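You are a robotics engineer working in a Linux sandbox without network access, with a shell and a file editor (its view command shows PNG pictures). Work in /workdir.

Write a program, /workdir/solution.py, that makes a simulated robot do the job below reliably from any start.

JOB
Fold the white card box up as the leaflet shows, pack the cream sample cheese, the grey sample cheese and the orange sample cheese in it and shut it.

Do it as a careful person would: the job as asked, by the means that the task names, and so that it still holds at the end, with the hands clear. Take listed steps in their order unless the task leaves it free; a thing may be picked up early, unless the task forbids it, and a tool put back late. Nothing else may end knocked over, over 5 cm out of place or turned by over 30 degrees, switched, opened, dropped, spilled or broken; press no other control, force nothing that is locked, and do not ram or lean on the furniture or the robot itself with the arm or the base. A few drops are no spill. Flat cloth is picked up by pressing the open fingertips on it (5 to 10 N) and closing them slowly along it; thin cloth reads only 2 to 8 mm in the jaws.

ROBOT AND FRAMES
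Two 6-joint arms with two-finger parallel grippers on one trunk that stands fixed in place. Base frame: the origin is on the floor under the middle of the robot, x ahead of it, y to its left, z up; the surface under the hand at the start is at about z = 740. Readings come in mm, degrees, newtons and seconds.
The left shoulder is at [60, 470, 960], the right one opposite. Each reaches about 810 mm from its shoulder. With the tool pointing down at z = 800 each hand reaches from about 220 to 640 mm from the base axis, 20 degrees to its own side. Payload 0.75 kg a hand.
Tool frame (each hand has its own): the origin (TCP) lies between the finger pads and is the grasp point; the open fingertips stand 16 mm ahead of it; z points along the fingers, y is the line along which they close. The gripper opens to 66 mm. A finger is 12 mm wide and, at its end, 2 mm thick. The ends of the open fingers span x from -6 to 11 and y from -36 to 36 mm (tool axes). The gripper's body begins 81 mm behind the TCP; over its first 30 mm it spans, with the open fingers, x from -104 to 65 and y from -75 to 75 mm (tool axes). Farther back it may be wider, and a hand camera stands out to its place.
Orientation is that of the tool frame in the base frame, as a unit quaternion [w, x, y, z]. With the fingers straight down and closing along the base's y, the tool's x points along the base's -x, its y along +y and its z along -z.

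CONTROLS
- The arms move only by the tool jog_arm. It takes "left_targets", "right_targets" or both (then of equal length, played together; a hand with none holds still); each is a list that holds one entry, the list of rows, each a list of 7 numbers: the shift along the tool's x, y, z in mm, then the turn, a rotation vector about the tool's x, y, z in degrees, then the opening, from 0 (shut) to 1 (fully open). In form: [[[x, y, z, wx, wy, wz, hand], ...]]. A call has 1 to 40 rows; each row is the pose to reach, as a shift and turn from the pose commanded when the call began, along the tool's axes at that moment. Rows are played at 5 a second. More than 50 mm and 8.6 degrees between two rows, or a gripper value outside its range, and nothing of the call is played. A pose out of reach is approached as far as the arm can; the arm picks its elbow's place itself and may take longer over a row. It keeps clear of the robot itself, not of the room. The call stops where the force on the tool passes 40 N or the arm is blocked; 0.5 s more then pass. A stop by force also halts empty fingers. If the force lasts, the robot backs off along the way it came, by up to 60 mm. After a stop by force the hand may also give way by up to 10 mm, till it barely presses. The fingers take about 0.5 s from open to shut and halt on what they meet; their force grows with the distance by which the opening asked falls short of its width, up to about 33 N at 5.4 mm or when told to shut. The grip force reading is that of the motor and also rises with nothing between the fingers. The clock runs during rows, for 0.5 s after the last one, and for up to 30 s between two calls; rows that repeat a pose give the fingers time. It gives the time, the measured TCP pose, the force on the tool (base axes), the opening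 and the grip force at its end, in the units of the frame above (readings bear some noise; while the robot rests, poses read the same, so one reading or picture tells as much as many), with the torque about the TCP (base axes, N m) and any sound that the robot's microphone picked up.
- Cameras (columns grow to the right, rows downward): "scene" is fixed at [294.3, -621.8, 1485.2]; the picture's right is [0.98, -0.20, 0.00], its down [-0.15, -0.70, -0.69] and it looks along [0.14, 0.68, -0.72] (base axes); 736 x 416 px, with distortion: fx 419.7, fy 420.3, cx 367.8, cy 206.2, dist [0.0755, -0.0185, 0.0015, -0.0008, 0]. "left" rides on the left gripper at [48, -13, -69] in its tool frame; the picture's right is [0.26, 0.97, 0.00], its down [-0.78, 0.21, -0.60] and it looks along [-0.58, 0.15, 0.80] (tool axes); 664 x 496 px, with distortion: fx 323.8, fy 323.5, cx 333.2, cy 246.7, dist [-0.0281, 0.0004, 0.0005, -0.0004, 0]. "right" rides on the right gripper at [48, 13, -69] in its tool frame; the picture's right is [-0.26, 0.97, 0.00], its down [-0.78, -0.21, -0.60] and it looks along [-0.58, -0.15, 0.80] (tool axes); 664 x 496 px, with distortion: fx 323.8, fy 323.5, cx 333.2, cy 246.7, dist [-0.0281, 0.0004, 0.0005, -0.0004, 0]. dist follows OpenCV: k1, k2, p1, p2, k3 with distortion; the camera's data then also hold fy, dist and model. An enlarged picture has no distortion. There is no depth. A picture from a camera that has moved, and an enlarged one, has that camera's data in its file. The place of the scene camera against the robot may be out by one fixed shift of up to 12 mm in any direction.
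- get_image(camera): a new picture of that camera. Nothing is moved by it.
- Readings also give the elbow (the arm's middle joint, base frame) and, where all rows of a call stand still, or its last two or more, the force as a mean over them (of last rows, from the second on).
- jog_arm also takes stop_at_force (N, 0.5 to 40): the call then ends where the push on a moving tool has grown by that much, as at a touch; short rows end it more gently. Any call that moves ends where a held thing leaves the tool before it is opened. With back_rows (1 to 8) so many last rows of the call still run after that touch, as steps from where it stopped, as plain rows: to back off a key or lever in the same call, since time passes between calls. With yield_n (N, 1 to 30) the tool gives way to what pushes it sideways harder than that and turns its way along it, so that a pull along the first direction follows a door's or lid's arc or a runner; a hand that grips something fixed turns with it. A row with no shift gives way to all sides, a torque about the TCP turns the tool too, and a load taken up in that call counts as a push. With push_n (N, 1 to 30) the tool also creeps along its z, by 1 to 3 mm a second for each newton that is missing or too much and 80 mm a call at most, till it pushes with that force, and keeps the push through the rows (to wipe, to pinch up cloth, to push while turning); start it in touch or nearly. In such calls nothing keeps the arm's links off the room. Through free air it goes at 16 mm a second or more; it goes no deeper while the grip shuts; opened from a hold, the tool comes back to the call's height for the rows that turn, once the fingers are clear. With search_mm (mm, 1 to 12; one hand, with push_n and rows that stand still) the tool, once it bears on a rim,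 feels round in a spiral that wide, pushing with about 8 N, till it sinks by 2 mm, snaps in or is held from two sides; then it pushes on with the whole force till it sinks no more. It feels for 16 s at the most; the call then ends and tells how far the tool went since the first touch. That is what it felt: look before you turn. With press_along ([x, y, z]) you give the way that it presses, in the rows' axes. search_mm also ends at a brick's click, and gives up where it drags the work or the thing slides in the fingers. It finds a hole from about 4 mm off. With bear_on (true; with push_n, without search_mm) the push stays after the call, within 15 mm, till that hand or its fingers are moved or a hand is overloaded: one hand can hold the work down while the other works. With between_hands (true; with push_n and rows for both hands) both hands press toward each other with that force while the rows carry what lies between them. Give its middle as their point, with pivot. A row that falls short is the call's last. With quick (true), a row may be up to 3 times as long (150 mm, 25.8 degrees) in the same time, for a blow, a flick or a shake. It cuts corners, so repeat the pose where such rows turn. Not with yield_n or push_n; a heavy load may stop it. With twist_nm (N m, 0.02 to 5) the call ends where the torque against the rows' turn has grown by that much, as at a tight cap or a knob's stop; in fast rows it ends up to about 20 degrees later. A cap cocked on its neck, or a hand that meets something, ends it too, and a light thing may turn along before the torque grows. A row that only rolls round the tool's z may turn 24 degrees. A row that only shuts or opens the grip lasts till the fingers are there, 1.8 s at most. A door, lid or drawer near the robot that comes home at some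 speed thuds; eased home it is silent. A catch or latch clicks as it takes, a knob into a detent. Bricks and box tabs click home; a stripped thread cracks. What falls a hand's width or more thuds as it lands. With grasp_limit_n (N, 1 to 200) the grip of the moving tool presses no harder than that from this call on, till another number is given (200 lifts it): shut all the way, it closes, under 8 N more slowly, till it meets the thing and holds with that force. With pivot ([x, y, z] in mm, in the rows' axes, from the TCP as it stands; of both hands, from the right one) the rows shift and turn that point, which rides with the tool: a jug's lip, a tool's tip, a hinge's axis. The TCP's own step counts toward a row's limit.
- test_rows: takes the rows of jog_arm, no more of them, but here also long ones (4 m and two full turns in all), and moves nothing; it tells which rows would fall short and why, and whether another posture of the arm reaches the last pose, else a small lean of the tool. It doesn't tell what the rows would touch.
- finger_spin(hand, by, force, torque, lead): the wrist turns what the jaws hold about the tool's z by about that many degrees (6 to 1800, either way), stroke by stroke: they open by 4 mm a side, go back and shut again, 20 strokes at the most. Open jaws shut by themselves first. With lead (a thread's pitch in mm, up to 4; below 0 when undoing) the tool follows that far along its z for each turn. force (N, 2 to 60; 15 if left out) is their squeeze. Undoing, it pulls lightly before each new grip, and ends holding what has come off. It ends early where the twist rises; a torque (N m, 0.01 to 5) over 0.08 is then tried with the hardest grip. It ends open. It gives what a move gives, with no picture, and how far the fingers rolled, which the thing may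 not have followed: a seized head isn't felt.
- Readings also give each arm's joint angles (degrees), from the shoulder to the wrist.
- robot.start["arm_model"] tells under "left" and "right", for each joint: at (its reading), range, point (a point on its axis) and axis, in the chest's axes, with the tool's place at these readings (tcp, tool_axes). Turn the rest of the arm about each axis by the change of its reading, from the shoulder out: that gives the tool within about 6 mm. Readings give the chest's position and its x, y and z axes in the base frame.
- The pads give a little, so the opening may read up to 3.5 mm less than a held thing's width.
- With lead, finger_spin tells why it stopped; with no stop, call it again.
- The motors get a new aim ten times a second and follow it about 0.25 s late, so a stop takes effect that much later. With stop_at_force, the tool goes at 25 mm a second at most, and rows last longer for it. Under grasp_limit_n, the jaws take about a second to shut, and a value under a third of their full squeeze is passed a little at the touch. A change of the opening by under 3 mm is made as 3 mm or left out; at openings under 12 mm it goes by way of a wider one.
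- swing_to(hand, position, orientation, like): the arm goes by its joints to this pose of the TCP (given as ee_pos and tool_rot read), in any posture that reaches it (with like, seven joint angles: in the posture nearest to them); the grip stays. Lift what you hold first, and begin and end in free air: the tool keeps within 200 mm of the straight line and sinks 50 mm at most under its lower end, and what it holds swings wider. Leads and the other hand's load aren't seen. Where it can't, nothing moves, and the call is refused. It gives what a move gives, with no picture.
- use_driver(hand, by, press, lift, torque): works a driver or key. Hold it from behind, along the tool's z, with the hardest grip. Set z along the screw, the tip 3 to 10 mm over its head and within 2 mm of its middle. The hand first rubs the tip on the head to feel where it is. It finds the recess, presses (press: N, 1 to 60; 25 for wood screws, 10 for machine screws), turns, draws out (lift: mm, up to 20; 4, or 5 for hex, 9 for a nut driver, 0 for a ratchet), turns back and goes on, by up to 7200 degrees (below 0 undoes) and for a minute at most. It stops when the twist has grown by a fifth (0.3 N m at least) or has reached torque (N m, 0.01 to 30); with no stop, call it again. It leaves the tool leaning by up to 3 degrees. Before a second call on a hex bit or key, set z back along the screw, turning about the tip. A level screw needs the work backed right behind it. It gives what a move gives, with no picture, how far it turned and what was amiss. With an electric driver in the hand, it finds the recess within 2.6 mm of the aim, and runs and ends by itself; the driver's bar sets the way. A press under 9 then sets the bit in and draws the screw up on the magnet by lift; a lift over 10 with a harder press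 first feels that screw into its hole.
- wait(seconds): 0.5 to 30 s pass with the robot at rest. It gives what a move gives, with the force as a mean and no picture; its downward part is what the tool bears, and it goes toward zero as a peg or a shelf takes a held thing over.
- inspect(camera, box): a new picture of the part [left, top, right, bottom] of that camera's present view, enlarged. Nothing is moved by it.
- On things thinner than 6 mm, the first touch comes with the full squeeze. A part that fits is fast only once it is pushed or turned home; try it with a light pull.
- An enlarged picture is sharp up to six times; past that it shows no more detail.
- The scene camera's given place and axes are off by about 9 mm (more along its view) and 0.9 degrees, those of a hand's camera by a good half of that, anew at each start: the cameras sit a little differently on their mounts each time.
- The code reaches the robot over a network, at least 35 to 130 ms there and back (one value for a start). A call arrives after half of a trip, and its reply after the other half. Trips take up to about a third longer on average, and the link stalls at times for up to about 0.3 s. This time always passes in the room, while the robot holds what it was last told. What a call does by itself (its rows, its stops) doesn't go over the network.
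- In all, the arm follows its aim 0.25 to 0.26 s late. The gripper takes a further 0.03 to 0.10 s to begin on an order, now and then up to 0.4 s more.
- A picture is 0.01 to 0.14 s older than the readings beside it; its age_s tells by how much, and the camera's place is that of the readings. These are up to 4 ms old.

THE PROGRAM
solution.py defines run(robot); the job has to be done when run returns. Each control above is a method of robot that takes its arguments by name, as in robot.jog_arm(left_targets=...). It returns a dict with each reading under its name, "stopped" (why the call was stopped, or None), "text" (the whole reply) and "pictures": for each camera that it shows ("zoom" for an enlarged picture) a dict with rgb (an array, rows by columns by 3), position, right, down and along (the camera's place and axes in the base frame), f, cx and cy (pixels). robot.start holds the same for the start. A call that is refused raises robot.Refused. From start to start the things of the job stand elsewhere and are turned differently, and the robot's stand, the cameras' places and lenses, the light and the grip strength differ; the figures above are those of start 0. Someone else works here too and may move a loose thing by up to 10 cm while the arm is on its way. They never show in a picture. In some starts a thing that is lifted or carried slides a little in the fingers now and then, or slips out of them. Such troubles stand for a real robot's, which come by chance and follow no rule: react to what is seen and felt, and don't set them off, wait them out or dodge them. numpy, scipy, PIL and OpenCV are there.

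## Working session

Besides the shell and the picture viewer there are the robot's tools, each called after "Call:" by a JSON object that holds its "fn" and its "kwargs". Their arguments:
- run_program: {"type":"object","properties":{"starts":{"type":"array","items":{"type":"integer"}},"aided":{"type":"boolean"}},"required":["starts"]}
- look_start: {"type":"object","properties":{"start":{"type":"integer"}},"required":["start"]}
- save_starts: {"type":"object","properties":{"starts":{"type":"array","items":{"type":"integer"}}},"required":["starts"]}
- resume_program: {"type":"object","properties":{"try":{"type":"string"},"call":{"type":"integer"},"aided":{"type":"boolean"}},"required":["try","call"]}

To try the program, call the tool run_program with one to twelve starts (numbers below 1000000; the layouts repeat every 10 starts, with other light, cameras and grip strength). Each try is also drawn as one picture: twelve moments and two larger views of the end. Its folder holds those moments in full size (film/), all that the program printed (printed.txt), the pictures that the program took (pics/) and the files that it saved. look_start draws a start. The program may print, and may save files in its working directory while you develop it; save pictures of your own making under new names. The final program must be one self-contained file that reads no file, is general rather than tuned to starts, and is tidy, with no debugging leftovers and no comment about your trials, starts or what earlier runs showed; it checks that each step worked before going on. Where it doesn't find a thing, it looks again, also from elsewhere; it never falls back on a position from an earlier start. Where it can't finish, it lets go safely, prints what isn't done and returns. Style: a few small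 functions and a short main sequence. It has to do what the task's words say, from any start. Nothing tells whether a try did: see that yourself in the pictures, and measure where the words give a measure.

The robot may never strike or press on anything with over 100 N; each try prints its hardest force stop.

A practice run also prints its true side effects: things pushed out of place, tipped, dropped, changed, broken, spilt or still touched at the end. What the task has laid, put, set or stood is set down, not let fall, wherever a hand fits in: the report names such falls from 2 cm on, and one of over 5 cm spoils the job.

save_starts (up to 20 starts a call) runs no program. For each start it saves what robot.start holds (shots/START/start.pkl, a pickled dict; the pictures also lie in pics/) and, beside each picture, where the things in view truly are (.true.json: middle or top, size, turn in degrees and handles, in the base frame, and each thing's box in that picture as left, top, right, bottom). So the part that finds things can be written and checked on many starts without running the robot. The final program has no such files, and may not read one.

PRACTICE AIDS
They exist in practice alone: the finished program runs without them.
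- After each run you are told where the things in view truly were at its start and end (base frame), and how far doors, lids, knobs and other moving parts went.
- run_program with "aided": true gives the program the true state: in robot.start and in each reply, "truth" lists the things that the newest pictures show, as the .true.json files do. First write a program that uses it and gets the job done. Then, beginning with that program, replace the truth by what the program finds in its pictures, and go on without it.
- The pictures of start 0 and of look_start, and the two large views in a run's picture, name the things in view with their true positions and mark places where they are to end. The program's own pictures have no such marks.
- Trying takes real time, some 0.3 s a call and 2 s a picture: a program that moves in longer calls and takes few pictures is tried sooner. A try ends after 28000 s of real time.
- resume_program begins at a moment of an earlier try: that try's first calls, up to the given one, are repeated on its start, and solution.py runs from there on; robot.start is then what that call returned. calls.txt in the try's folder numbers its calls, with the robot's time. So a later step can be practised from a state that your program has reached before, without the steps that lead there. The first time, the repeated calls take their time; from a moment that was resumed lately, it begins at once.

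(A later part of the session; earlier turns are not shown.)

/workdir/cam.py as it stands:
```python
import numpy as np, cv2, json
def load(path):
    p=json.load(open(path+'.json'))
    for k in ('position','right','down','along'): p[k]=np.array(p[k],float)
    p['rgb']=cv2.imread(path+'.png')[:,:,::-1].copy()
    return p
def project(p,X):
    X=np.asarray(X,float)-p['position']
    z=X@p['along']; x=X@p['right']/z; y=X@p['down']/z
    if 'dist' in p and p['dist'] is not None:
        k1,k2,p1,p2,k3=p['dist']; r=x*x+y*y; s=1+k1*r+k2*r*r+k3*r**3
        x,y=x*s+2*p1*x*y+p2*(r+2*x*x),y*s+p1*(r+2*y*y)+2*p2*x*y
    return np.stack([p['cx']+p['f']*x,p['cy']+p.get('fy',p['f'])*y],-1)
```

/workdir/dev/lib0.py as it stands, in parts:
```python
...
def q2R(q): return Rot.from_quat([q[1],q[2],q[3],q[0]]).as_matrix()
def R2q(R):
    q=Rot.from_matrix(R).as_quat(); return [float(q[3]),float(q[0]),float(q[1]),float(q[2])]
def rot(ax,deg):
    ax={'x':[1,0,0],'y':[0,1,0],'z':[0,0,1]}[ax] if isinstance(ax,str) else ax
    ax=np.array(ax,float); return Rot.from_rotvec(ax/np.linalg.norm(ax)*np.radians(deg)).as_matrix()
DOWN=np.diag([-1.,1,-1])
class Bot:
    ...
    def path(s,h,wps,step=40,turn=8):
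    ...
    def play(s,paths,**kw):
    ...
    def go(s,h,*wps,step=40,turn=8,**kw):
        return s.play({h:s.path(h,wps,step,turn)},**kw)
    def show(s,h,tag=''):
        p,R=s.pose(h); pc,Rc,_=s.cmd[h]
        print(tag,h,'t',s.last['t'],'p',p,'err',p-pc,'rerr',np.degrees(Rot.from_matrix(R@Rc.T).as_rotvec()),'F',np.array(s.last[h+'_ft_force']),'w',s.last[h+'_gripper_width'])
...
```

Call:
{"fn": "run_program", "kwargs": {"starts": [0]}}

```text
start 0: the program ran to its end; ended at 43 s after 45 calls; force stops 0; side effects: none; picture: runs/004_start0/film.png
truly, at the start (base frame, mm): white card box middle [449.0, 17.0, 741.0], turned 172.0 degrees; cream sample cheese middle [337.0, 265.0, 759.0], turned 144.0 degrees; white card box inside top [448.0, 15.0, 743.0], turned 172.0 degrees; grey sample cheese middle [674.0, 209.0, 758.0], turned 148.0 degrees; orange sample cheese middle [491.0, 255.0, 757.0], turned -140.0 degrees; white card box right back ear middle [334.0, -74.0, 741.0], turned to 0.0 degrees (shut 90.0, open 0.0); white card box back wall middle [434.0, -89.0, 741.0], turned to -0.0 degrees (shut 90.0, open 0.0); white card box right side middle [348.0, 31.0, 741.0], turned to -0.0 degrees (shut 90.0, open 0.0); white card box right lid wing middle [330.0, -179.0, 741.0], turned to 0.0 degrees (shut 90.0, open 0.0); white card box lid middle [420.0, -189.0, 741.0], turned to 0.0 degrees (shut 90.0, open 0.0); white card box left back ear middle [534.0, -102.0, 741.0], turned to 0.0 degrees (shut 90.0, open 0.0); white card box inner wall middle [471.0, 177.0, 741.0], turned to 0.0 degrees (shut 90.0, open 0.0); white card box right front ear middle [363.0, 137.0, 741.0], turned to -0.0 degrees (shut 90.0, open 0.0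); white card box left lid wing middle [510.0, -204.0, 741.0], turned to 0.0 degrees (shut 90.0, open 0.0); white card box wall top middle [467.0, 149.0, 741.0], turned to -0.0 degrees (shut 90.0, open 0.0); white card box left side middle [549.0, 3.0, 741.0], turned to -0.0 degrees (shut 90.0, open 0.0)
truly, at the end (base frame, mm): white card box middle [449.0, 17.0, 741.0], turned 172.0 degrees; cream sample cheese middle [337.0, 265.0, 759.0], turned 144.0 degrees; white card box inside top [448.0, 15.0, 743.0], turned 172.0 degrees; grey sample cheese middle [674.0, 209.0, 758.0], turned 148.0 degrees; orange sample cheese middle [491.0, 255.0, 757.0], turned -140.0 degrees; white card box lid flap middle [407.0, -284.0, 741.0], turned to 0.0 degrees (shut 90.0, open 0.0); white card box right lid wing middle [330.0, -179.0, 741.0], turned to 0.0 degrees (shut 90.0, open 0.0); white card box lid middle [420.0, -189.0, 741.0], turned to 0.0 degrees (shut 90.0, open 0.0); white card box right front ear middle [363.0, 137.0, 741.0], turned to -0.0 degrees (shut 90.0, open 0.0); white card box inner wall middle [471.0, 177.0, 741.0], turned to 0.0 degrees (shut 90.0, open 0.0); white card box left lid wing middle [510.0, -204.0, 741.0], turned to 0.0 degrees (shut 90.0, open 0.0)
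truly, parts that move: white card box right back ear turns from 90 (shut) to 0 (open) degrees: 0 at the start, 0 to 0 on the way, 0 at the end; white card box back wall turns from 90 (shut) to 0 (open) degrees: -0 at the start, -0 to -0 on the way, -0 at the end; white card box right side turns from 90 (shut) to 0 (open) degrees: -0 at the start, -0 to -0 on the way, -0 at the end; white card box right lid wing turns from 90 (shut) to 0 (open) degrees: 0 at the start, 0 to 0 on the way, 0 at the end; white card box lid turns from 90 (shut) to 0 (open) degrees: 0 at the start, 0 to 0 on the way, 0 at the end; white card box left back ear turns from 90 (shut) to 0 (open) degrees: 0 at the start, 0 to 0 on the way, 0 at the end; white card box inner wall turns from 90 (shut) to 0 (open) degrees: 0 at the start, 0 to 0 on the way, 0 at the end; white card box right front ear turns from 90 (shut) to 0 (open) degrees: -0 at the start, -0 to -0 on the way, -0 at the end
 left t 2.4 p [ 301.   478.5 1031.4] err [ 1.  -1.5  1.4] rerr [-0.3 -0.3 -0.1] F [ 7.3 -0.3  2.9] w 66.0
 right t 2.4 p [ 251.8 -400.2 1029.5] err [ 1.8 -0.2 -0.5] rerr [ 0.8 -0.3 -0.1] F [5.3 3.3 3.2] w 66.0
 left t 6.5 p [400.7   9.8 951. ] err [0.7 9.8 1. ] rerr [ 0.8 -0.1 -0.2] F [-5.6  8.1 -0.7] w 66.0
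 left t 8.2 p [421.1 108.7 892.3] err [ 1.1  8.7 -7.7] rerr [1.3 0.5 0.3] F [ 11.5 -12.2  -0.6] w 66.0
 left t 9.5 p [418.  108.1 850.5] err [-2.   8.1  0.5] rerr [ 0.7 -0.3 -0. ] F [-13.4  11.7   0.1] w 66.0
 left t 10.9 p [430.6  81.9 879.5] err [-19.4  81.9 -70.5] rerr [  0.4 -10.9   0.2] F [-7.1  7.3  1.3] w 66.0
 left t 14.1 p [434.2 129.1 822.4] err [-15.8  79.1 -77.6] rerr [  1.1 -10.1   0.2] F [  9.6 -11.   -4.1] w 66.0
 left t 15.6 p [434.8 128.8 822.7] err [-15.2  78.8 -77.3] rerr [  1.2 -10.1  -0.7] F [ 8.5 -8.  -5.4] w 66.0
 left t 18.9 p [379.1  83.8 871.1] err [-20.9  83.8 -78.9] rerr [  0.7 -11.    0.1] F [-7.6 11.4  0.4] w 66.0
 left t 20.5 p [379.3  83.4 871.5] err [-20.7  83.4 -78.5] rerr [  0.8 -11.    0.1] F [-6.5  9.1 -0.1] w 0.0
 right t 26.7 p [398.6  -8.5 949.8] err [-1.4 -8.5 -0.2] rerr [-0.6  0.3 -0. ] F [-5.2 -8.5 -1. ] w 66.0
 right t 28.2 p [ 416.3 -108.2  891.4] err [-3.7 -8.2 -8.6] rerr [-0.8  0.8 -0.3] F [12.3 11.8 -0.5] w 66.0
 right t 29.5 p [ 415.3 -108.6  852.6] err [-4.7 -8.6  2.6] rerr [ 0.1 -0.3 -0.4] F [-14.2 -12.2  -0.3] w 66.0
 right t 30.7 p [428.1 -79.4 876. ] err [-21.9 -79.4 -74. ] rerr [ -0.1 -10.2   0.1] F [ 5.1  3.9 -1.3] w 66.0
 right t 33.8 p [ 432.3 -126.4  826.6] err [-17.7 -76.4 -73.4] rerr [-0.2 -9.8 -0.6] F [10.2 10.1 -4. ] w 66.0
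 right t 35.3 p [ 433.  -125.6  826.7] err [-17.  -75.6 -73.3] rerr [ -0.5 -10.1   0.4] F [10.   7.5 -4. ] w 66.0
 right t 38.4 p [375.4 -81.2 874.9] err [-24.6 -81.2 -75.1] rerr [  0.  -10.6   0.3] F [ -6.4 -11.4   0. ] w 66.0
 right t 40.1 p [375.  -80.8 875.3] err [-25.  -80.8 -74.7] rerr [  0.1 -10.4   0.1] F [-6.2 -9.7  0.3] w 0.0
```

```bash
cd /workdir; ls runs/004_start0/ runs/004_start0/pics | tr '\n' ' '; python3 -c "
from cam import *
import glob
ps=[load(f[:-5]) for f in sorted(glob.glob('runs/004_start0/pics/*zoom.json'))][:8]
a=np.radians(-8); R=np.array([[np.cos(a),-np.sin(a),0],[np.sin(a),np.cos(a),0],[0,0,1]])
S=3
V,U=np.meshgrid(np.arange(220,-360,-1/S),np.arange(160,-160,-1/S))
X=np.stack([U,V,0*U],-1)@R.T+[449,17,743]
out=np.zeros(U.shape+(3,),np.uint8)
for p in ps:
  q=project(p,X).astype(np.float32)
  w=cv2.remap(p['rgb'],q[...,0],q[...,1],cv2.INTER_CUBIC)
  m=(q[...,0]>2)&(q[...,0]<733)&(q[...,1]>2)&(q[...,1]<413)
  out[m]=w[m]
cv2.imwrite('v/blank.png',out[:,:,::-1])
fs=sorted(glob.glob('runs/004_start0/pics/0[1-9]*_left.png'))
ims=[cv2.imread(f) for f in fs]; print(fs)
cv2.imwrite('v/a.png',np.vstack([np.hstack([ims[0],ims[1]]),np.hstack([ims[4],ims[7]])]))
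"
```

```text
runs/004_start0/: calls.txt film film.png log.pkl pics printed.txt solution.py  runs/004_start0/pics: 000_left.json 000_left.png 000_right.json 000_right.png 000_scene.json 000_scene.png 002_zoom.json 002_zoom.png 003_zoom.json 003_zoom.png 004_zoom.json 004_zoom.png 005_zoom.json 005_zoom.png 006_zoom.json 006_zoom.png 007_zoom.json 007_zoom.png 008_zoom.json 008_zoom.png 009_zoom.json 009_zoom.png 012_left.json 012_left.png 014_left.json 014_left.png 016_left.json 016_left.png 018_left.json 018_left.png 021_left.json 021_left.png 023_left.json 023_left.png 025_left.json 025_left.png 028_left.json 028_left.png 029_zoom.json 029_zoom.png 033_right.json 033_right.png 035_right.json 035_right.png 037_right.json 037_right.png 039_right.json 039_right.png 042_right.json 042_right.png 044_right.json 044_right.png 046_right.json 046_right.png 049_right.json 049_right.png 050_zoom.json 050_zoom.png ['runs/004_start0/pics/012_left.png', 'runs/004_start0/pics/014_left.png', 'runs/004_start0/pics/016_left.png', 'runs/004_start0/pics/018_left.png', 'runs/004_start0/pics/021_left.png', 'runs/004_start0/pics/023_left.png', 'runs/004_start0/pics/025_left.png', 'runs/004_start0/pics/028_left.png']
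```

View /workdir/v/blank.png

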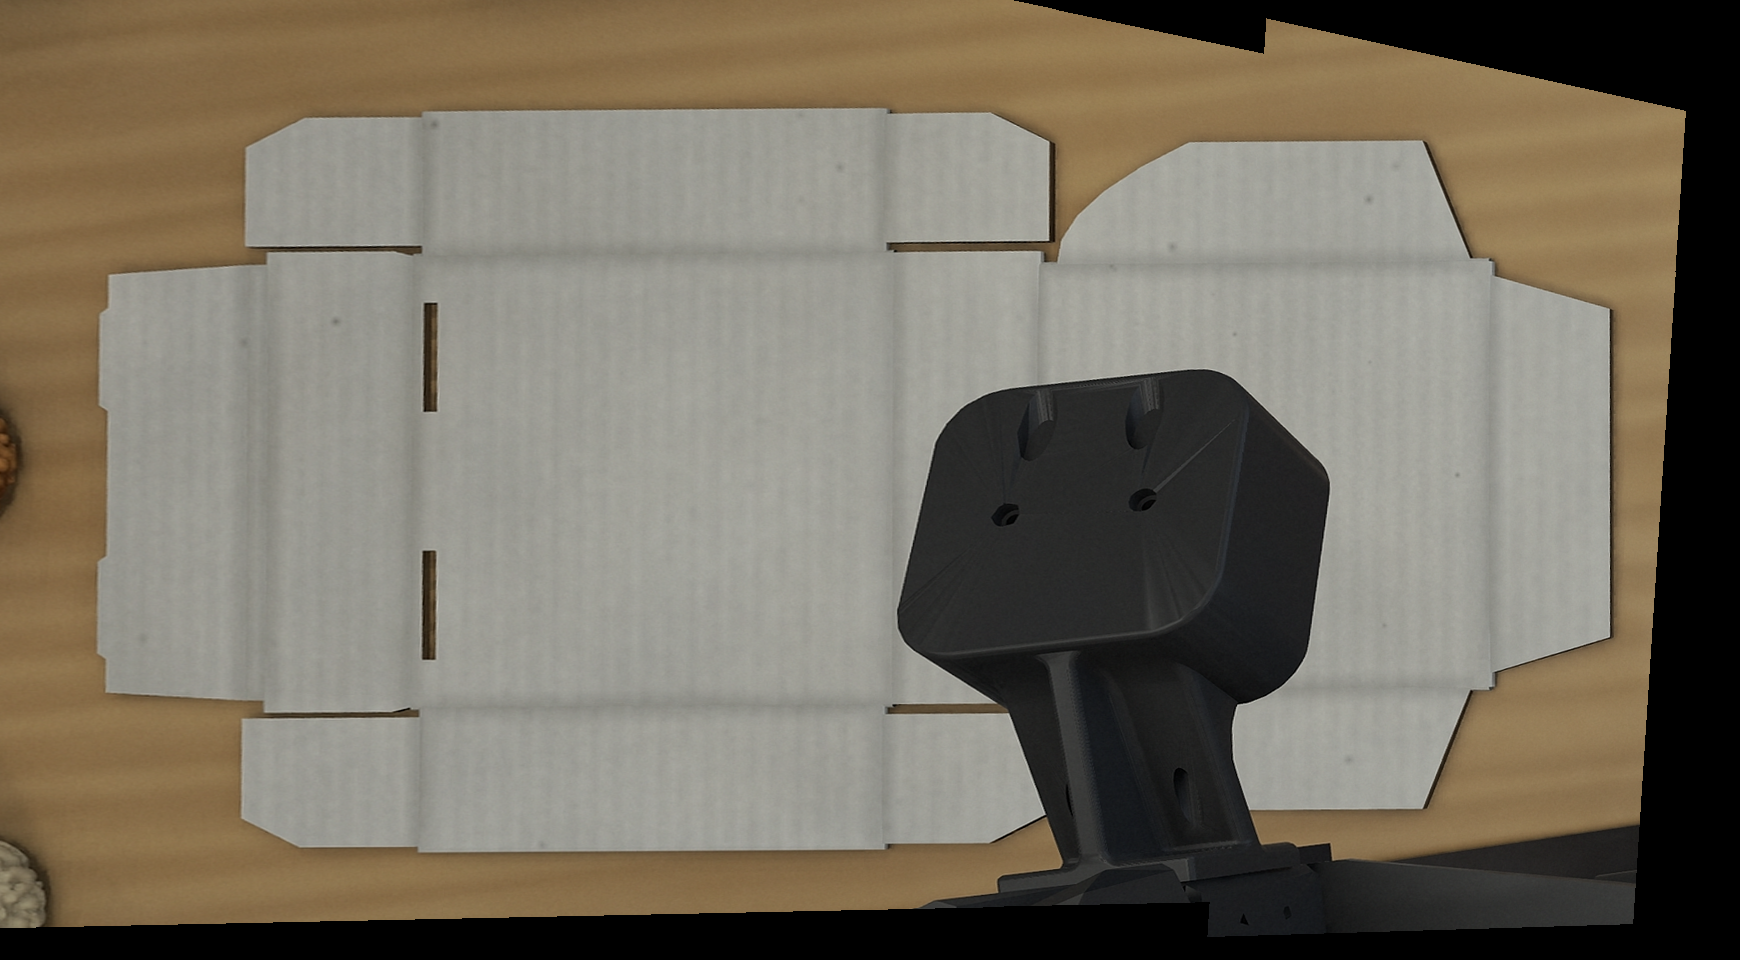

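View /workdir/v/a.png

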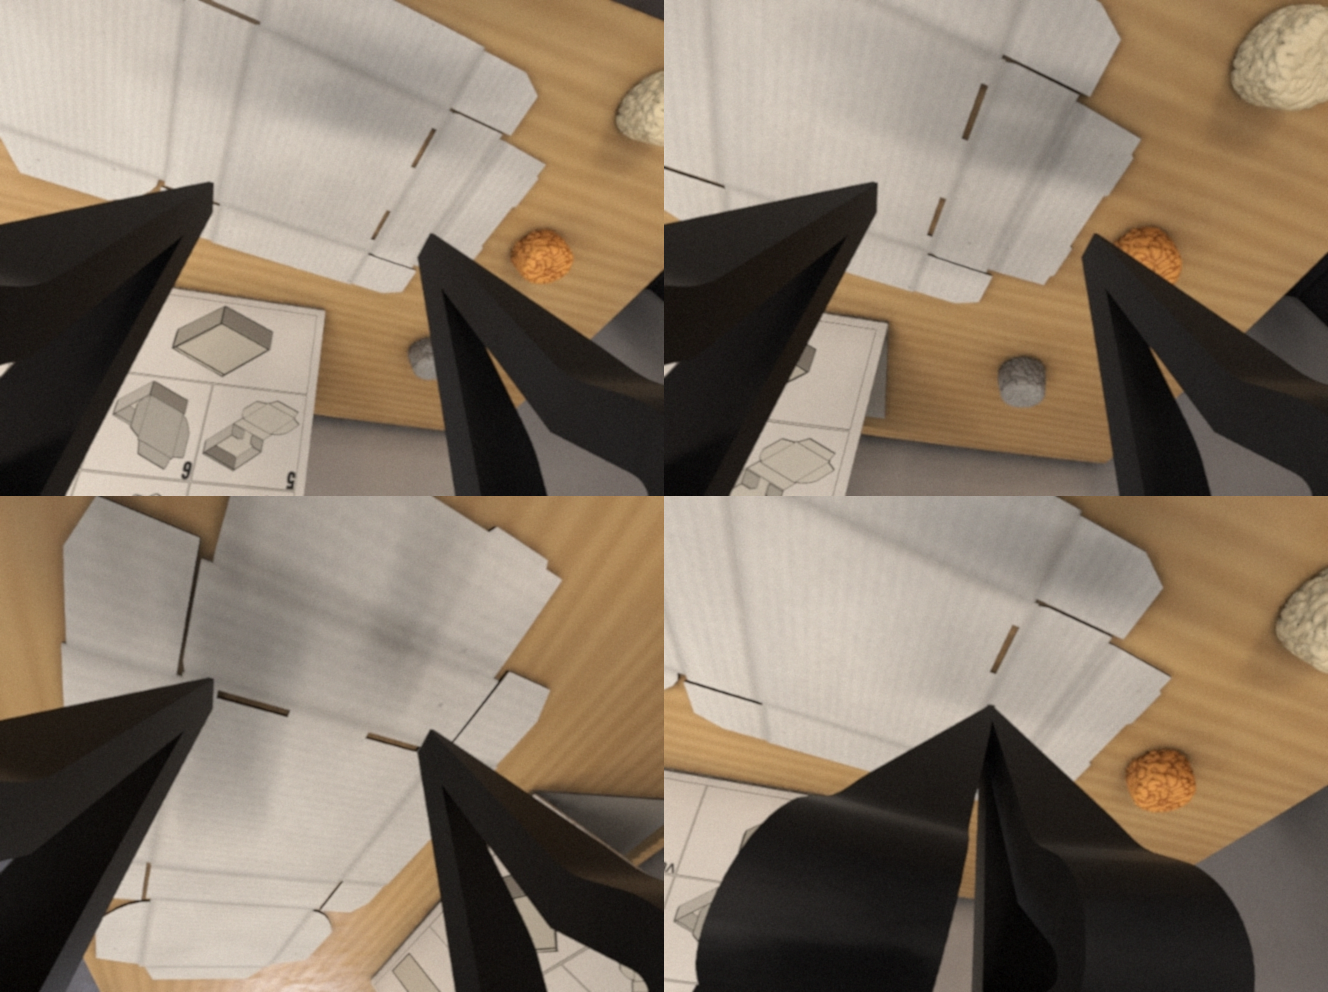

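```bash
cd /workdir; cat > dev/outline_fit.py <<'E'
import numpy as np
from scipy.optimize import least_squares
# name, top px, bottom px, known u, known v
P=[('iw_end',(109,275),(106,691),None,None),('tab_b1',(108,308),(106,660),None,None),('tab_t1',(100,315),(97,652),None,185.7),('tab_t2',(99,405),(98,560),None,185.7),('tab_b2',(107,411),(106,556),None,None),
('top',(267,265),(264,702),None,None),('fw',(267,253),(264,711),None,None),('fw2',(397,252),(393,712),None,None),('fw3',(413,256),(410,708),None,None),
('fe_in',(246,246),(242,718),None,137),('fe_out',(246,148),(241,817),None,137),('fe_ch',(305,118),(300,847),None,None),('fe_root',(423,117),(418,846),None,None),('fe_rin',(422,246),(418,717),None,None),
('side_f',(423,112),(418,852),126,None),('side_b',(887,109),(885,849),126,None),('be_root',(888,114),(885,844),None,None),('be_ch',(991,113),(990,842),None,None),('be_out',(1050,142),None,None,-133.2),('be_in',(1049,241),None,None,-133.2),('be_rin',(888,243),(886,713),None,None),
('bw',(888,252),(886,704),None,None),('bw2',(1040,252),None,None,None),('lid0',(1041,263),None,None,None),('w0',(1058,262),None,None,None),('w1',(1062,240),None,None,None),('w2',(1078,214),None,None,None),('w3',(1105,191),None,None,None),('w4',(1145,166),None,None,None),('w5',(1190,143),None,None,None),('w6',(1423,141),(1424,808),None,None),('w7',(1470,258),(1471,690),None,None),('lid1',(1490,259),(1491,689),None,None),('fl0',(1492,276),(1492,672),None,None),('fl1',(1610,309),(1610,638),None,-323.5),
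('slot1',(424,303),(422,659),None,None),('slot2',(437,411),(435,551),None,None)]
def H(h,p):
    x=np.array([160-p[1]/3,220-p[0]/3,1]); M=np.eye(3)+np.append(h,0).reshape(3,3)*[[1,1,1],[1,1,1],[1e-3,1e-3,0]]
    y=M@x; return y[:2]/y[2]
def res(h):
    r=[]
    for n,a,b,u,v in P:
        A=H(h,a)
        if b: B=H(h,b); r+=[A[0]+B[0],A[1]-B[1]]
        if u: r.append(A[0]-u)
        if v: r.append(A[1]-v)
    r.append(H(h,(423,112))[1]+H(h,(887,109))[1])
    return r
s=least_squares(res,np.zeros(8)); print(np.abs(s.fun).max())
for n,a,b,u,v in P:
    A=H(s.x,a); 
    if b: A=(A+H(s.x,b)*[-1,1])/2
    print(n,A.round(1),end='; ')
E
python3 dev/outline_fit.py
```

```text
0.764926573406143
iw_end [ 70.6 182.6]; tab_b1 [ 59.7 182.8]; tab_t1 [ 57.2 185.6]; tab_t2 [ 26.3 185.6]; tab_b2 [ 24.6 183. ]; top [ 74.2 129.9]; fw [ 77.8 129.9]; fw2 [78.2 86.6]; fw3 [76.9 81.1]; fe_in [ 80.2 137.1]; fe_out [113.6 137.3]; fe_ch [123.9 117.5]; fe_root [124.   78.1]; fe_rin [80.1 78.3]; side_f [125.8  78.1]; side_b [126.3 -78.2]; be_root [124.5 -78.4]; be_ch [ 124.5 -113.5]; be_out [ 114.6 -133.3]; be_in [  80.6 -133. ]; be_rin [ 80.2 -78.6]; bw [ 77.1 -78.6]; bw2 [  76.9 -130. ]; lid0 [  73.1 -130.3]; w0 [  73.4 -136.1]; w1 [  81.  -137.4]; w2 [  89.9 -142.8]; w3 [  97.7 -152. ]; w4 [ 106.2 -165.5]; w5 [ 114.  -180.7]; w6 [ 114.2 -260. ]; w7 [  74.  -275.9]; lid1 [  73.7 -282.7]; fl0 [  67.9 -283.3]; fl1 [  56.4 -323.4]; slot1 [60.5 77.3]; slot2 [23.8 72.9]; 
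```

```bash
cd /workdir; cat > dev/kin.py <<'E'
import numpy as np
from scipy.spatial.transform import Rotation as Rot
SH={'left':np.array([60,470,960.]),'right':np.array([60,-470,960.])}
def rx(a): c,s=np.cos(a),np.sin(a); return np.array([[1,0,0],[0,c,-s],[0,s,c]])
def ry(a): c,s=np.cos(a),np.sin(a); return np.array([[c,0,s],[0,1,0],[-s,0,c]])
def rz(a): c,s=np.cos(a),np.sin(a); return np.array([[c,-s,0],[s,c,0],[0,0,1]])
T0=np.array([[0,0,1],[0,1,0],[-1,0,0.]])
def fk(h,q7,full=False):
    """q7: seven readings in degrees"""
    q=np.radians(np.array(q7,float)); s=-1 if h=='left' else 1
    R1=rz(s*q[0]); R2=R1@ry(q[1]); e=SH[h]+R2@[60,0,300]
    R3=R2@ry(q[3]-np.pi/2); w=e+R3@[300,0,0]
    R4=R3@rx(s*q[4]); R5=R4@ry(q[5]); R6=R5@rx(s*q[6])
    p=w+R6@[199.7,0,0]
    if full:
        return p,R6@T0,[(SH[h],s*R1[:,2]),(SH[h],R1[:,1]),(e,R2[:,1]),(w,s*R3[:,0]),(w,R4[:,1]),(w,s*R5[:,0])]
    return p,R6@T0
def ik(h,p,R):
    s=-1 if h=='left' else 1
    w=np.array(p)-199.7*R[:,2]-SH[h]; a=np.arctan2(w[1],w[0]); r=np.hypot(w[0],w[1]); d=np.hypot(r,w[2]); L=np.hypot(60,300)
    if d>L+300: return None
    up=np.arctan2(w[2],r)+np.arccos((L*L+d*d-300**2)/(2*L*d))
    q2=np.pi/2-up-np.arctan2(60,300)
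    el=np.array([L*np.cos(up),L*np.sin(up)]); pit=-np.arctan2(w[2]-el[1],r-el[0])
    M=(rz(a)@ry(pit)).T@R@T0.T
    q5,q6,q7=Rot.from_matrix(M).as_euler('XYX')
    return np.degrees([s*a,q2,0,pit-q2+np.pi/2,s*q5,q6,s*q7])
E
cat > dev/vis0.py <<'E'
import numpy as np, cv2
from scipy.spatial.transform import Rotation as Rot
def project(p,X):
    X=np.asarray(X,float)-p['position']
    z=np.maximum(X@p['along'],1); x=X@p['right']/z; y=X@p['down']/z
    if p.get('dist') is not None:
        k1,k2,p1,p2,k3=p['dist']; r=np.minimum(x*x+y*y,3); s=1+k1*r+k2*r*r+k3*r**3
        x,y=x*s+2*p1*x*y+p2*(r+2*x*x),y*s+p1*(r+2*y*y)+2*p2*x*y
    return np.stack([p['cx']+p['f']*x,p['cy']+p.get('fy',p['f'])*y],-1)
HALF=[(0,182.7),(24.6,182.7),(26.3,185.6),(57.2,185.6),(59.7,182.7),(70.6,182.7),(74.2,137.5),(74.2,130.2),(78,130.2),(78,86.6),(77,78.2),(80.2,78.2),(80.2,137.2),(113.6,137.2),(124.1,117.5),(124.1,78.2),(126,78.2),(126,-78.2),(124.1,-78.2),(124.1,-113.5),(114.3,-133.2),(80.2,-133.2),(80.2,-78.2),(77,-78.2),(77,-130.2),(73.3,-130.2),(73.3,-136),(81,-137.4),(90,-142.8),(97.7,-152),(106.2,-165.5),(114,-180.7),(114,-260),(73.6,-276),(73.6,-283),(67.9,-283),(56.4,-323.4),(0,-323.4)]
SLOT=[(23.8,77.3),(23.8,72.9),(60.5,72.9),(60.5,77.3),(23.8,77.3)]
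def samples(step=4):
    P=[];N=[]
    for line,sg in ((HALF,1),(SLOT,1)):
        for a,b in zip(line[:-1],line[1:]):
            a,b=np.array(a),np.array(b); L=np.linalg.norm(b-a)
            if L<6: continue
            n=int(L/step); d=(b-a)/L
            for t in (np.arange(n)+.5)/n:
                for m in (1,-1):
                    P.append([m*(a+t*(b-a))[0],(a+t*(b-a))[1],1.5]); N.append([-d[1]*m,d[0],0])
    return np.array(P),np.array(N)
def moved(p,x):
    R=Rot.from_rotvec(x[3:]).as_matrix(); q=dict(p)
    q['position']=p['position']+x[:3]
    for k in ('right','down','along'): q[k]=R@p[k]
    return q
def fit_cam(p,c,yaw,coarse=45):
    P,N=samples(); Rb=Rot.from_euler('z',yaw,degrees=True).as_matrix(); P=P@Rb.T+c; N=N@Rb.T
    rgb=p['rgb'].astype(np.float32); W=np.log(rgb[...,2]+15); dark=cv2.dilate((cv2.GaussianBlur(rgb.max(2),(0,0),1)<55).astype(np.uint8),np.ones((3,3)))
    dark=cv2.morphologyEx(dark,cv2.MORPH_OPEN,np.ones((9,9))); dark=cv2.dilate(dark,np.ones((7,7))).astype(np.float32)
    def grad(s):
        B=cv2.GaussianBlur(W,(0,0),s); return cv2.Sobel(B,-1,1,0)/8*s*(1-dark),cv2.Sobel(B,-1,0,1)/8*s*(1-dark)
    def look(I,q): return cv2.remap(I,q[...,0].astype(np.float32),q[...,1].astype(np.float32),cv2.INTER_LINEAR)
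    def pn(p):
        q=project(p,P); t=project(p,P+np.cross([0,0,1],N))-q; n=np.stack([t[:,1],-t[:,0]],1); n/=np.linalg.norm(n,axis=1,keepdims=True)+1e-9
        n*=np.sign(((project(p,P+N)-q)*n).sum(1))[:,None]; return q,n
    gx,gy=grad(3); best=(-1,)
    sh=np.stack(np.meshgrid(*[np.arange(-coarse,coarse+1,3)]*2),-1).reshape(-1,2)
    for roll in range(-6,7,2):
        p1=moved(p,np.r_[0,0,0,np.radians(roll)*p['along']]); q,n=pn(p1); Q=q[None]+sh[:,None]
        s=np.clip(-(look(gx,Q)*n[:,0]+look(gy,Q)*n[:,1]),0,.15).sum(1); i=s.argmax()
        if s[i]>best[0]: best=(s[i],p1,sh[i])
    _,p1,d=best
    p1=moved(p1,np.r_[0,0,0,(d[1]*p['right']-d[0]*p['down'])/p['f']*.85])
    for rng,s in ((16,2),(12,2),(8,1.5),(5,1),(3,.8),(2,.8),(2,.8)):
        gx,gy=grad(s); q,n=pn(p1); o=np.arange(-rng,rng+.01,.25); Q=q[:,None]+o[None,:,None]*n[:,None]
        g=-(look(gx,Q)*n[:,:1]+look(gy,Q)*n[:,1:]); i=g.argmax(1); ok=(g.max(1)>.04)&(i>0)&(i<len(o)-1); d=o[i]
        J=np.stack([((project(moved(p1,e*st),P)-q)*n).sum(1)/st for e,st in zip(np.eye(6),[.1]*3+[1e-4]*3)],1)
        x=np.zeros(6)
        for it in range(8):
            w=ok/(1+((d-J@x)/(rng/5))**2)
            x=np.linalg.solve(J.T@(J*w[:,None])+np.diag([1e-2]*3+[1e2]*3),J.T@(w*d))
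        p1=moved(p1,x)
    r=(d-J@x)[ok]
    return p1,ok.sum(),np.median(np.abs(r)),project(p1,P),ok
E
cat > dev/t1.py <<'E'
import sys,pickle; sys.path.insert(0,'dev')
from kin import *; from vis0 import *; from lib0 import q2R
log=pickle.load(open('runs/004_start0/log.pkl','rb')); ims=[]
ax=lambda p:np.stack([p['right'],p['down'],p['along']],1)
for h,r,cmd,pic in log:
    q=r[h+'_joint angles']; p,R=fk(h,q); pr,Rr=np.array(r[h+'_ee_pos']),q2R(r[h+'_tool_rot'])
    p1,n,m,uv,ok=fit_cam(pic,[449,17,741.5],-8)
    dR=ax(p1)@ax(pic).T; tcp=p1['position']+dR@(pr-pic['position'])
    print(h,np.array(q)[[0,1,3,4,5,6]],'fk',np.abs(p-pr).max().round(1),'ik',np.abs(ik(h,pr,Rr)-q).max().round(1),n,m.round(2),'dcam',p1['position']-pic['position'],'dtcp',tcp-pr,'drot',np.degrees(Rot.from_matrix(dR).as_rotvec()))
    im=pic['rgb'][:,:,::-1].copy()
    for (x,y),o in zip(uv,ok):
        if abs(x)+abs(y)<1e4: cv2.circle(im,(int(x),int(y)),1,(0,255,0) if o else (0,0,255),-1)
    ims.append(cv2.resize(im,None,fx=.6,fy=.6,interpolation=cv2.INTER_AREA))
cv2.imwrite('v/a.png',np.vstack([np.hstack(ims[i:i+4]) for i in range(0,16,4)]))
E
python3 dev/t1.py
```

```text
left [ 53.7  58.2  15.6  -0.6 106.8  53.3] fk 0.1 ik 0.5 272 0.27 dcam [-7.1  9.3 -0.3] dtcp [-8.3  5.7 -1.7] drot [-2.1  1.2 -1.3]
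left [45.3 36.2 68.3 -0.6 76.8 45.7] fk 0.9 ik 0.3 213 0.27 dcam [-9.6  9.  -3.4] dtcp [-9.9  5.4 -4.2] drot [-2.7  0.3 -0.4]
left [40.6 50.  53.2 12.1 92.5 39.4] fk 0.1 ik 0.3 193 0.31 dcam [-4.6  7.5  4. ] dtcp [-6.3  3.9  3.1] drot [-2.5  1.2  0.1]
left [ 40.7  66.8  15.9  16.8 115.3  45.8] fk 0.6 ik 1.3 236 0.24 dcam [-4.5  7.6  5. ] dtcp [-6.1  3.7  4.2] drot [-2.6  1.2 -0.4]
left [ 45.4  35.8  84.   -9.7  54.3 -39.1] fk 0.7 ik 0.2 323 0.27 dcam [ 3.2 11.2 -1.5] dtcp [ 2.1 10.4 -1.3] drot [-0.9  1.4  0.6]
left [ 35.4  29.1 102.2  38.5  29.5 -88.7] fk 0.4 ik 0.2 263 0.27 dcam [ 6.6 10.3 -3.1] dtcp [ 7.3 10.3 -2.7] drot [-0.3  0.4  0.8]
left [ 54.1  30.8  82.7 -10.7  61.   58.9] fk 0.7 ik 0.3 213 0.28 dcam [-6.9  8.4 -5.7] dtcp [-7.6  6.3 -6.9] drot [-1.8  0.8 -0.1]
left [ 54.1  30.9  82.5 -10.7  61.1  58.9] fk 0.9 ik 0.2 166 0.26 dcam [-5.6  7.7 -5.5] dtcp [-6.7  6.1 -6.9] drot [-1.7  1.   0.2]
right [ 53.7  58.1  16.2   0.1 106.5  53.6] fk 0.7 ik 1.0 329 0.26 dcam [-12.9   4.8  16.6] dtcp [-11.2   7.7  17.2] drot [ 3.  -1.5 -0.8]
right [45.5 35.4 69.9  0.  75.9 45.8] fk 0.4 ik 0.1 204 0.28 dcam [-13.    4.1   3.3] dtcp [-13.6   3.4   3. ] drot [ 0.7  0.2 -1.8]
right [40.5 48.7 55.3 12.8 91.1 39.3] fk 0.4 ik 0.2 204 0.27 dcam [-6.5  2.2 11. ] dtcp [-7.   3.6 10.7] drot [ 1.4  0.1 -1.5]
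right [ 40.9  67.   16.3  17.6 115.   45.6] fk 0.4 ik 0.7 260 0.25 dcam [-2.7  3.1 25. ] dtcp [-0.2  7.9 24.9] drot [ 3.5 -1.9 -0.9]
right [ 45.5  35.2  84.2  -9.   54.2 -39.1] fk 0.8 ik 0.1 305 0.26 dcam [-4.2 -6.5  5.6] dtcp [-2.6 -5.1  7.3] drot [ 2.   0.1 -2. ]
right [ 35.6  28.7 102.3  39.7  29.6 -89.3] fk 0.4 ik 0.2 312 0.26 dcam [ -0.3 -10.3   2.4] dtcp [  3.2 -10.6   3.9] drot [ 1.  -0.4 -2.5]
right [54.3 30.2 82.9 -9.7 61.  58.3] fk 0.4 ik 0.1 248 0.43 dcam [-12.    4.7   3.9] dtcp [-12.5   4.3   3.5] drot [ 1.4  0.1 -1.8]
right [54.3 30.2 82.8 -9.5 61.2 58.4] fk 0.2 ik 0.2 249 0.27 dcam [-11.1   4.2   4.6] dtcp [-12.1   3.6   3.8] drot [ 1.4  0.5 -2.1]
```

View /workdir/v/a.png

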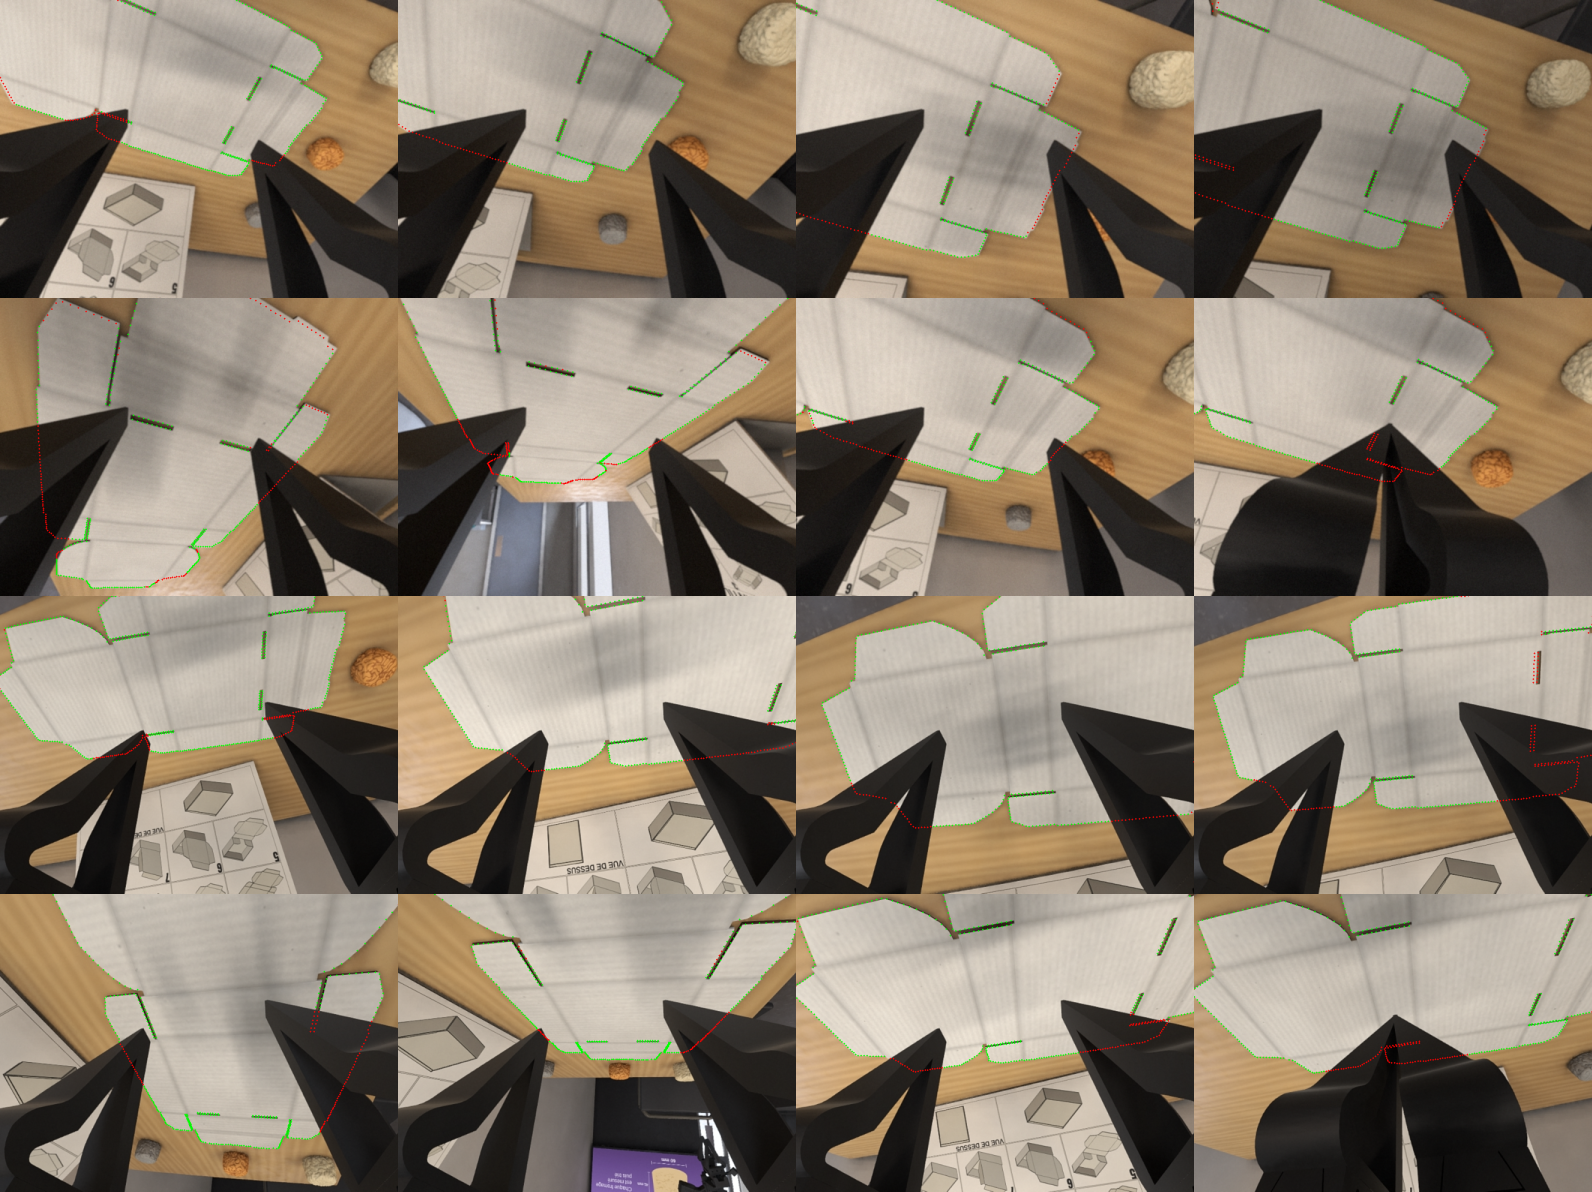

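```bash
cd /workdir; cat > dev/e2.py <<'E'
def toolR(h,p,tilt,side,roll):
    d=np.array(p[:2])-SH[h][:2]; a=np.degrees(np.arctan2(d[1],d[0]))
    return rot('z',a)@rot('y',-tilt)@rot('x',side)@DOWN@rot('z',roll)
def okq(q): return q is not None and q[1]<66 and q[3]>22 and abs(q[4])<100 and 15<q[5]<120 and abs(q[6])<165
def run(robot):
    b=Bot(robot); rng=np.random.default_rng(1)
    b.play({'right':b.path('right',[([250,-450,1030],DOWN,1)]),'left':b.path('left',[([300,480,1030],DOWN,1)])})
    log=[]
    def shot(h,pic=True):
        r=robot.get_image(camera=h)['pictures'][h] if pic else None
        log.append((h,{k:v for k,v in b.last.items() if k not in('pictures',)},b.cmd[h],r))
    for h,sg in (('left',1),('right',-1)):
        b.go(h,([400,80*sg,900],toolR(h,[400,80*sg],0,0,0),1))
        for i in range(22):
            while True:
                p=np.array([rng.uniform(340,520),rng.uniform(-80,160)*sg-(40 if sg<0 else 0),rng.uniform(830,900)])
                R=toolR(h,p,rng.uniform(-5,35),rng.uniform(-25,25),rng.uniform(-80,80))
                if all(okq(ik(h,w[0],w[1])) for w in b.path(h,[(p,R,1)])): break
            b.go(h,(p,R,1)); shot(h)
            if i%4==0:
                for k in range(3):
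                    b.go(h,(p+rng.normal(size=3)*[6,6,4],R@rot(rng.normal(size=3),2),1)); shot(h)
        b.go(h,([300,450*sg,1030],DOWN,1))
    pickle.dump(log,open('log.pkl','wb'))
    h='right'; p=np.array([330,-330,1000.]); sc=robot.start['pictures']['scene']
    v=p-sc['position']; v/=np.linalg.norm(v); z=np.array([1,0,0.]); z-=v*(z@v); z/=np.linalg.norm(z)
    for nm,R in (('x',np.stack([v,np.cross(z,v),z],1)),('y',np.stack([np.cross(v,z),v,z],1))):
        r=robot.swing_to(hand=h,position=list(p),orientation=R2q(R)); print(r['text'][-900:])
        b.last=r; b.cmd[h]=(p,R,1); b.show(h)
        for g in (1,0):
            b.go(h,(None,None,g),(None,None,g),(None,None,g)); u=project(sc,p-60*z)
            robot.inspect(camera='scene',box=[max(0,u[0]-140),max(0,u[1]-80),u[0]+140,min(416,u[1]+80)]); b.show(h)
E
cat dev/lib0.py dev/kin.py dev/vis0.py dev/e2.py > solution.py
```

```text
(no output)
```

Call:
{"fn": "run_program", "kwargs": {"starts": [0], "aided": true}}

```text
start 0: the program ran to its end; ended at 160 s after 175 calls; force stops 0; side effects: none; picture: runs/005_start0/film.png
truly, at the start (base frame, mm): white card box middle [449.0, 17.0, 741.0], turned 172.0 degrees; cream sample cheese middle [337.0, 265.0, 759.0], turned 144.0 degrees; white card box inside top [448.0, 15.0, 743.0], turned 172.0 degrees; grey sample cheese middle [674.0, 209.0, 758.0], turned 148.0 degrees; orange sample cheese middle [491.0, 255.0, 757.0], turned -140.0 degrees; white card box right back ear middle [334.0, -74.0, 741.0], turned to 0.0 degrees (shut 90.0, open 0.0); white card box back wall middle [434.0, -89.0, 741.0], turned to -0.0 degrees (shut 90.0, open 0.0); white card box right side middle [348.0, 31.0, 741.0], turned to -0.0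 degrees (shut 90.0, open 0.0); white card box right lid wing middle [330.0, -179.0, 741.0], turned to 0.0 degrees (shut 90.0, open 0.0); white card box lid middle [420.0, -189.0, 741.0], turned to 0.0 degrees (shut 90.0, open 0.0); white card box left back ear middle [534.0, -102.0, 741.0], turned to 0.0 degrees (shut 90.0, open 0.0); white card box inner wall middle [471.0, 177.0, 741.0], turned to 0.0 degrees (shut 90.0, open 0.0); white card box right front ear middle [363.0, 137.0, 741.0], turned to -0.0 degrees (shut 90.0, open 0.0); white card box left lid wing middle [510.0, -204.0, 741.0], turned to 0.0 degrees (shut 90.0, open 0.0); white card box wall top middle [467.0, 149.0, 741.0], turned to -0.0 degrees (shut 90.0, open 0.0); white card box left side middle [549.0, 3.0, 741.0], turned to -0.0 degrees (shut 90.0, open 0.0)
truly, at the end (base frame, mm): white card box middle [449.0, 17.0, 741.0], turned 172.0 degrees; cream sample cheese middle [337.0, 265.0, 759.0], turned 144.0 degrees; white card box inside top [448.0, 15.0, 743.0], turned 172.0 degrees; grey sample cheese middle [674.0, 209.0, 758.0], turned 148.0 degrees; orange sample cheese middle [491.0, 255.0, 757.0], turned -140.0 degrees; white card box lid flap middle [407.0, -284.0, 741.0], turned to 0.0 degrees (shut 90.0, open 0.0); white card box right lid wing middle [330.0, -179.0, 741.0], turned to 0.0 degrees (shut 90.0, open 0.0); white card box lid middle [420.0, -189.0, 741.0], turned to 0.0 degrees (shut 90.0, open 0.0); white card box left lid wing middle [510.0, -204.0, 741.0], turned to 0.0 degrees (shut 90.0, open 0.0); white card box right back ear middle [334.0, -74.0, 741.0], turned to 0.0 degrees (shut 90.0, open 0.0); white card box back wall middle [434.0, -89.0, 741.0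], turned to -0.0 degrees (shut 90.0, open 0.0); white card box left back ear middle [534.0, -102.0, 741.0], turned to 0.0 degrees (shut 90.0, open 0.0); white card box right front ear middle [363.0, 137.0, 741.0], turned to -0.0 degrees (shut 90.0, open 0.0); white card box inner wall middle [471.0, 177.0, 741.0], turned to 0.0 degrees (shut 90.0, open 0.0); white card box wall top middle [467.0, 149.0, 741.0], turned to -0.0 degrees (shut 90.0, open 0.0)
truly, parts that move: white card box right back ear turns from 90 (shut) to 0 (open) degrees: 0 at the start, 0 to 0 on the way, 0 at the end; white card box back wall turns from 90 (shut) to 0 (open) degrees: -0 at the start, -0 to -0 on the way, -0 at the end; white card box right side turns from 90 (shut) to 0 (open) degrees: -0 at the start, -0 to -0 on the way, -0 at the end; white card box right lid wing turns from 90 (shut) to 0 (open) degrees: 0 at the start, 0 to 0 on the way, 0 at the end; white card box lid turns from 90 (shut) to 0 (open) degrees: 0 at the start, 0 to 0 on the way, 0 at the end; white card box left back ear turns from 90 (shut) to 0 (open) degrees: 0 at the start, 0 to 0 on the way, 0 at the end; white card box inner wall turns from 90 (shut) to 0 (open) degrees: 0 at the start, 0 to 0 on the way, 0 at the end; white card box right front ear turns from 90 (shut) to 0 (open) degrees: -0 at the start, -0 to -0 on the way, -0 at the end
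t: 151.5
left_ee_pos: [298.0, 448.9, 1028.9]
left_tool_rot: [0.0, -0.001, 1.0, -0.005]
left_ft_force: [0.9, -0.4, -0.5]
left_ft_torque: [-0.01, 0.03, 0.02]
left_gripper_width: 66.0
left_finger_force: 0.1
left_joint angles: [4.5, -22.5, 0.0, 118.5, 0.6, 84.0, 4.5]
left_elbow: [1.0, 475.1, 1260.1]
right_ee_pos: [330.9, -330.5, 998.1]
right_tool_rot: [0.702, 0.195, 0.661, 0.18]
right_ft_force: [3.1, 1.1, 5.1]
right_ft_torque: [-0.16, 0.17, 0.13]
right_gripper_width: 66.0
right_finger_force: 0.1
right_joint angles: [64.1, -3.3, 0.0, 159.4, 67.0, -83.2, 8.8]
right_elbow: [79.1, -432.0, 1263.1]
chest position: [0.1, -0.0, 960.0]
chest axes: [[1.0, 0.0, 0.0], [0.0, 1.0, 0.0], [0.0, 0.0, 1.0]]
 right t 151.5 p [ 330.9 -330.5  998.1] err [ 0.9 -0.5 -1.9] rerr [-0.2  0.2 -0.2] F [3.1 1.1 5.1] w 66.0
 right t 152.7 p [ 330.8 -330.7  998.1] err [ 0.8 -0.7 -1.9] rerr [-0.3  0.2 -0.3] F [2.5 0.5 5.2] w 66.0
 right t 154.4 p [ 330.3 -330.8  996.8] err [ 0.3 -0.8 -3.2] rerr [-0.5  0.6 -0.2] F [2.6 0.8 1.2] w 0.0
t: 156.4
left_ee_pos: [298.0, 449.0, 1028.9]
left_tool_rot: [0.0, -0.001, 1.0, -0.005]
left_ft_force: [0.6, 0.1, -0.6]
left_ft_torque: [-0.01, -0.01, 0.02]
left_gripper_width: 66.0
left_finger_force: 0.0
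left_joint angles: [4.5, -22.5, 0.0, 118.5, 0.6, 84.0, 4.5]
left_elbow: [1.0, 475.1, 1260.1]
right_ee_pos: [330.1, -330.8, 997.0]
right_tool_rot: [0.625, -0.327, 0.608, -0.365]
right_ft_force: [-0.4, 0.0, 3.2]
right_ft_torque: [0.13, 0.18, -0.01]
right_gripper_width: 0.0
right_finger_force: 25.7
right_joint angles: [64.2, -3.1, 0.0, 159.7, 67.0, -83.3, -80.1]
right_elbow: [79.0, -430.9, 1263.0]
chest position: [0.1, -0.0, 960.0]
chest axes: [[1.0, 0.0, 0.0], [0.0, 1.0, 0.0], [0.0, 0.0, 1.0]]
 right t 156.4 p [ 330.1 -330.8  997. ] err [ 0.1 -0.8 -3. ] rerr [ 0.4  0.4 -0.1] F [-0.4  0.   3.2] w 0.0
 right t 158.0 p [ 330.1 -330.7  997.1] err [ 0.1 -0.7 -2.9] rerr [-0.5  0.3 -0.2] F [ 0.5 -1.5  4.1] w 66.0
 right t 159.7 p [ 330.2 -330.8  996.1] err [ 0.2 -0.8 -3.9] rerr [-0.4  0.6 -0.2] F [ 0.1 -0.1 -1.3] w 0.0
```

```bash
cd /workdir; grep -c STOP runs/005_start0/printed.txt; python3 -c "
import cv2,glob,numpy as np,sys
sys.path.insert(0,'dev')
from cam import *
from lib0 import q2R
fs=sorted(glob.glob('runs/005_start0/pics/*zoom.json'))
P=[([330.8,-330.7,998.1],[0.702,0.195,0.661,0.18]),([330.3,-330.8,996.8],[0.702,0.195,0.661,0.18]),([330.1,-330.7,997.1],[0.625,-0.327,0.608,-0.365])]
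out=[]
for f,(p,q),ax in zip(fs,P,(1,1,0)):
  pic=load(f[:-5]); R=q2R(q); S=3
  Z,Y=np.meshgrid(np.arange(-230,40,1/S),np.arange(-125,105,1/S) if ax==0 else np.arange(-85,85,1/S))
  X=np.array(p)+Z[...,None]*R[:,2]+Y[...,None]*R[:,ax]
  u=project(pic,X).astype(np.float32); w=cv2.remap(pic['rgb'],u[...,0],u[...,1],cv2.INTER_CUBIC)[:,:,::-1]
  w=(255*(w/255)**.6).astype(np.uint8)
  for z in range(-220,40,20):
    for y in range(-120,120,20):
      cv2.circle(w,(int((z+230)*S),int((y-Y[0,0])*S)),2,(0,0,255) if z==0 or y==0 else (0,255,255),-1)
  out.append(w)
a=np.vstack(out[:2]); b=np.zeros_like(a); b[:out[2].shape[0]]=out[2]
cv2.imwrite('v/a.png',np.hstack([a,b]))
"
```

```text
0
```

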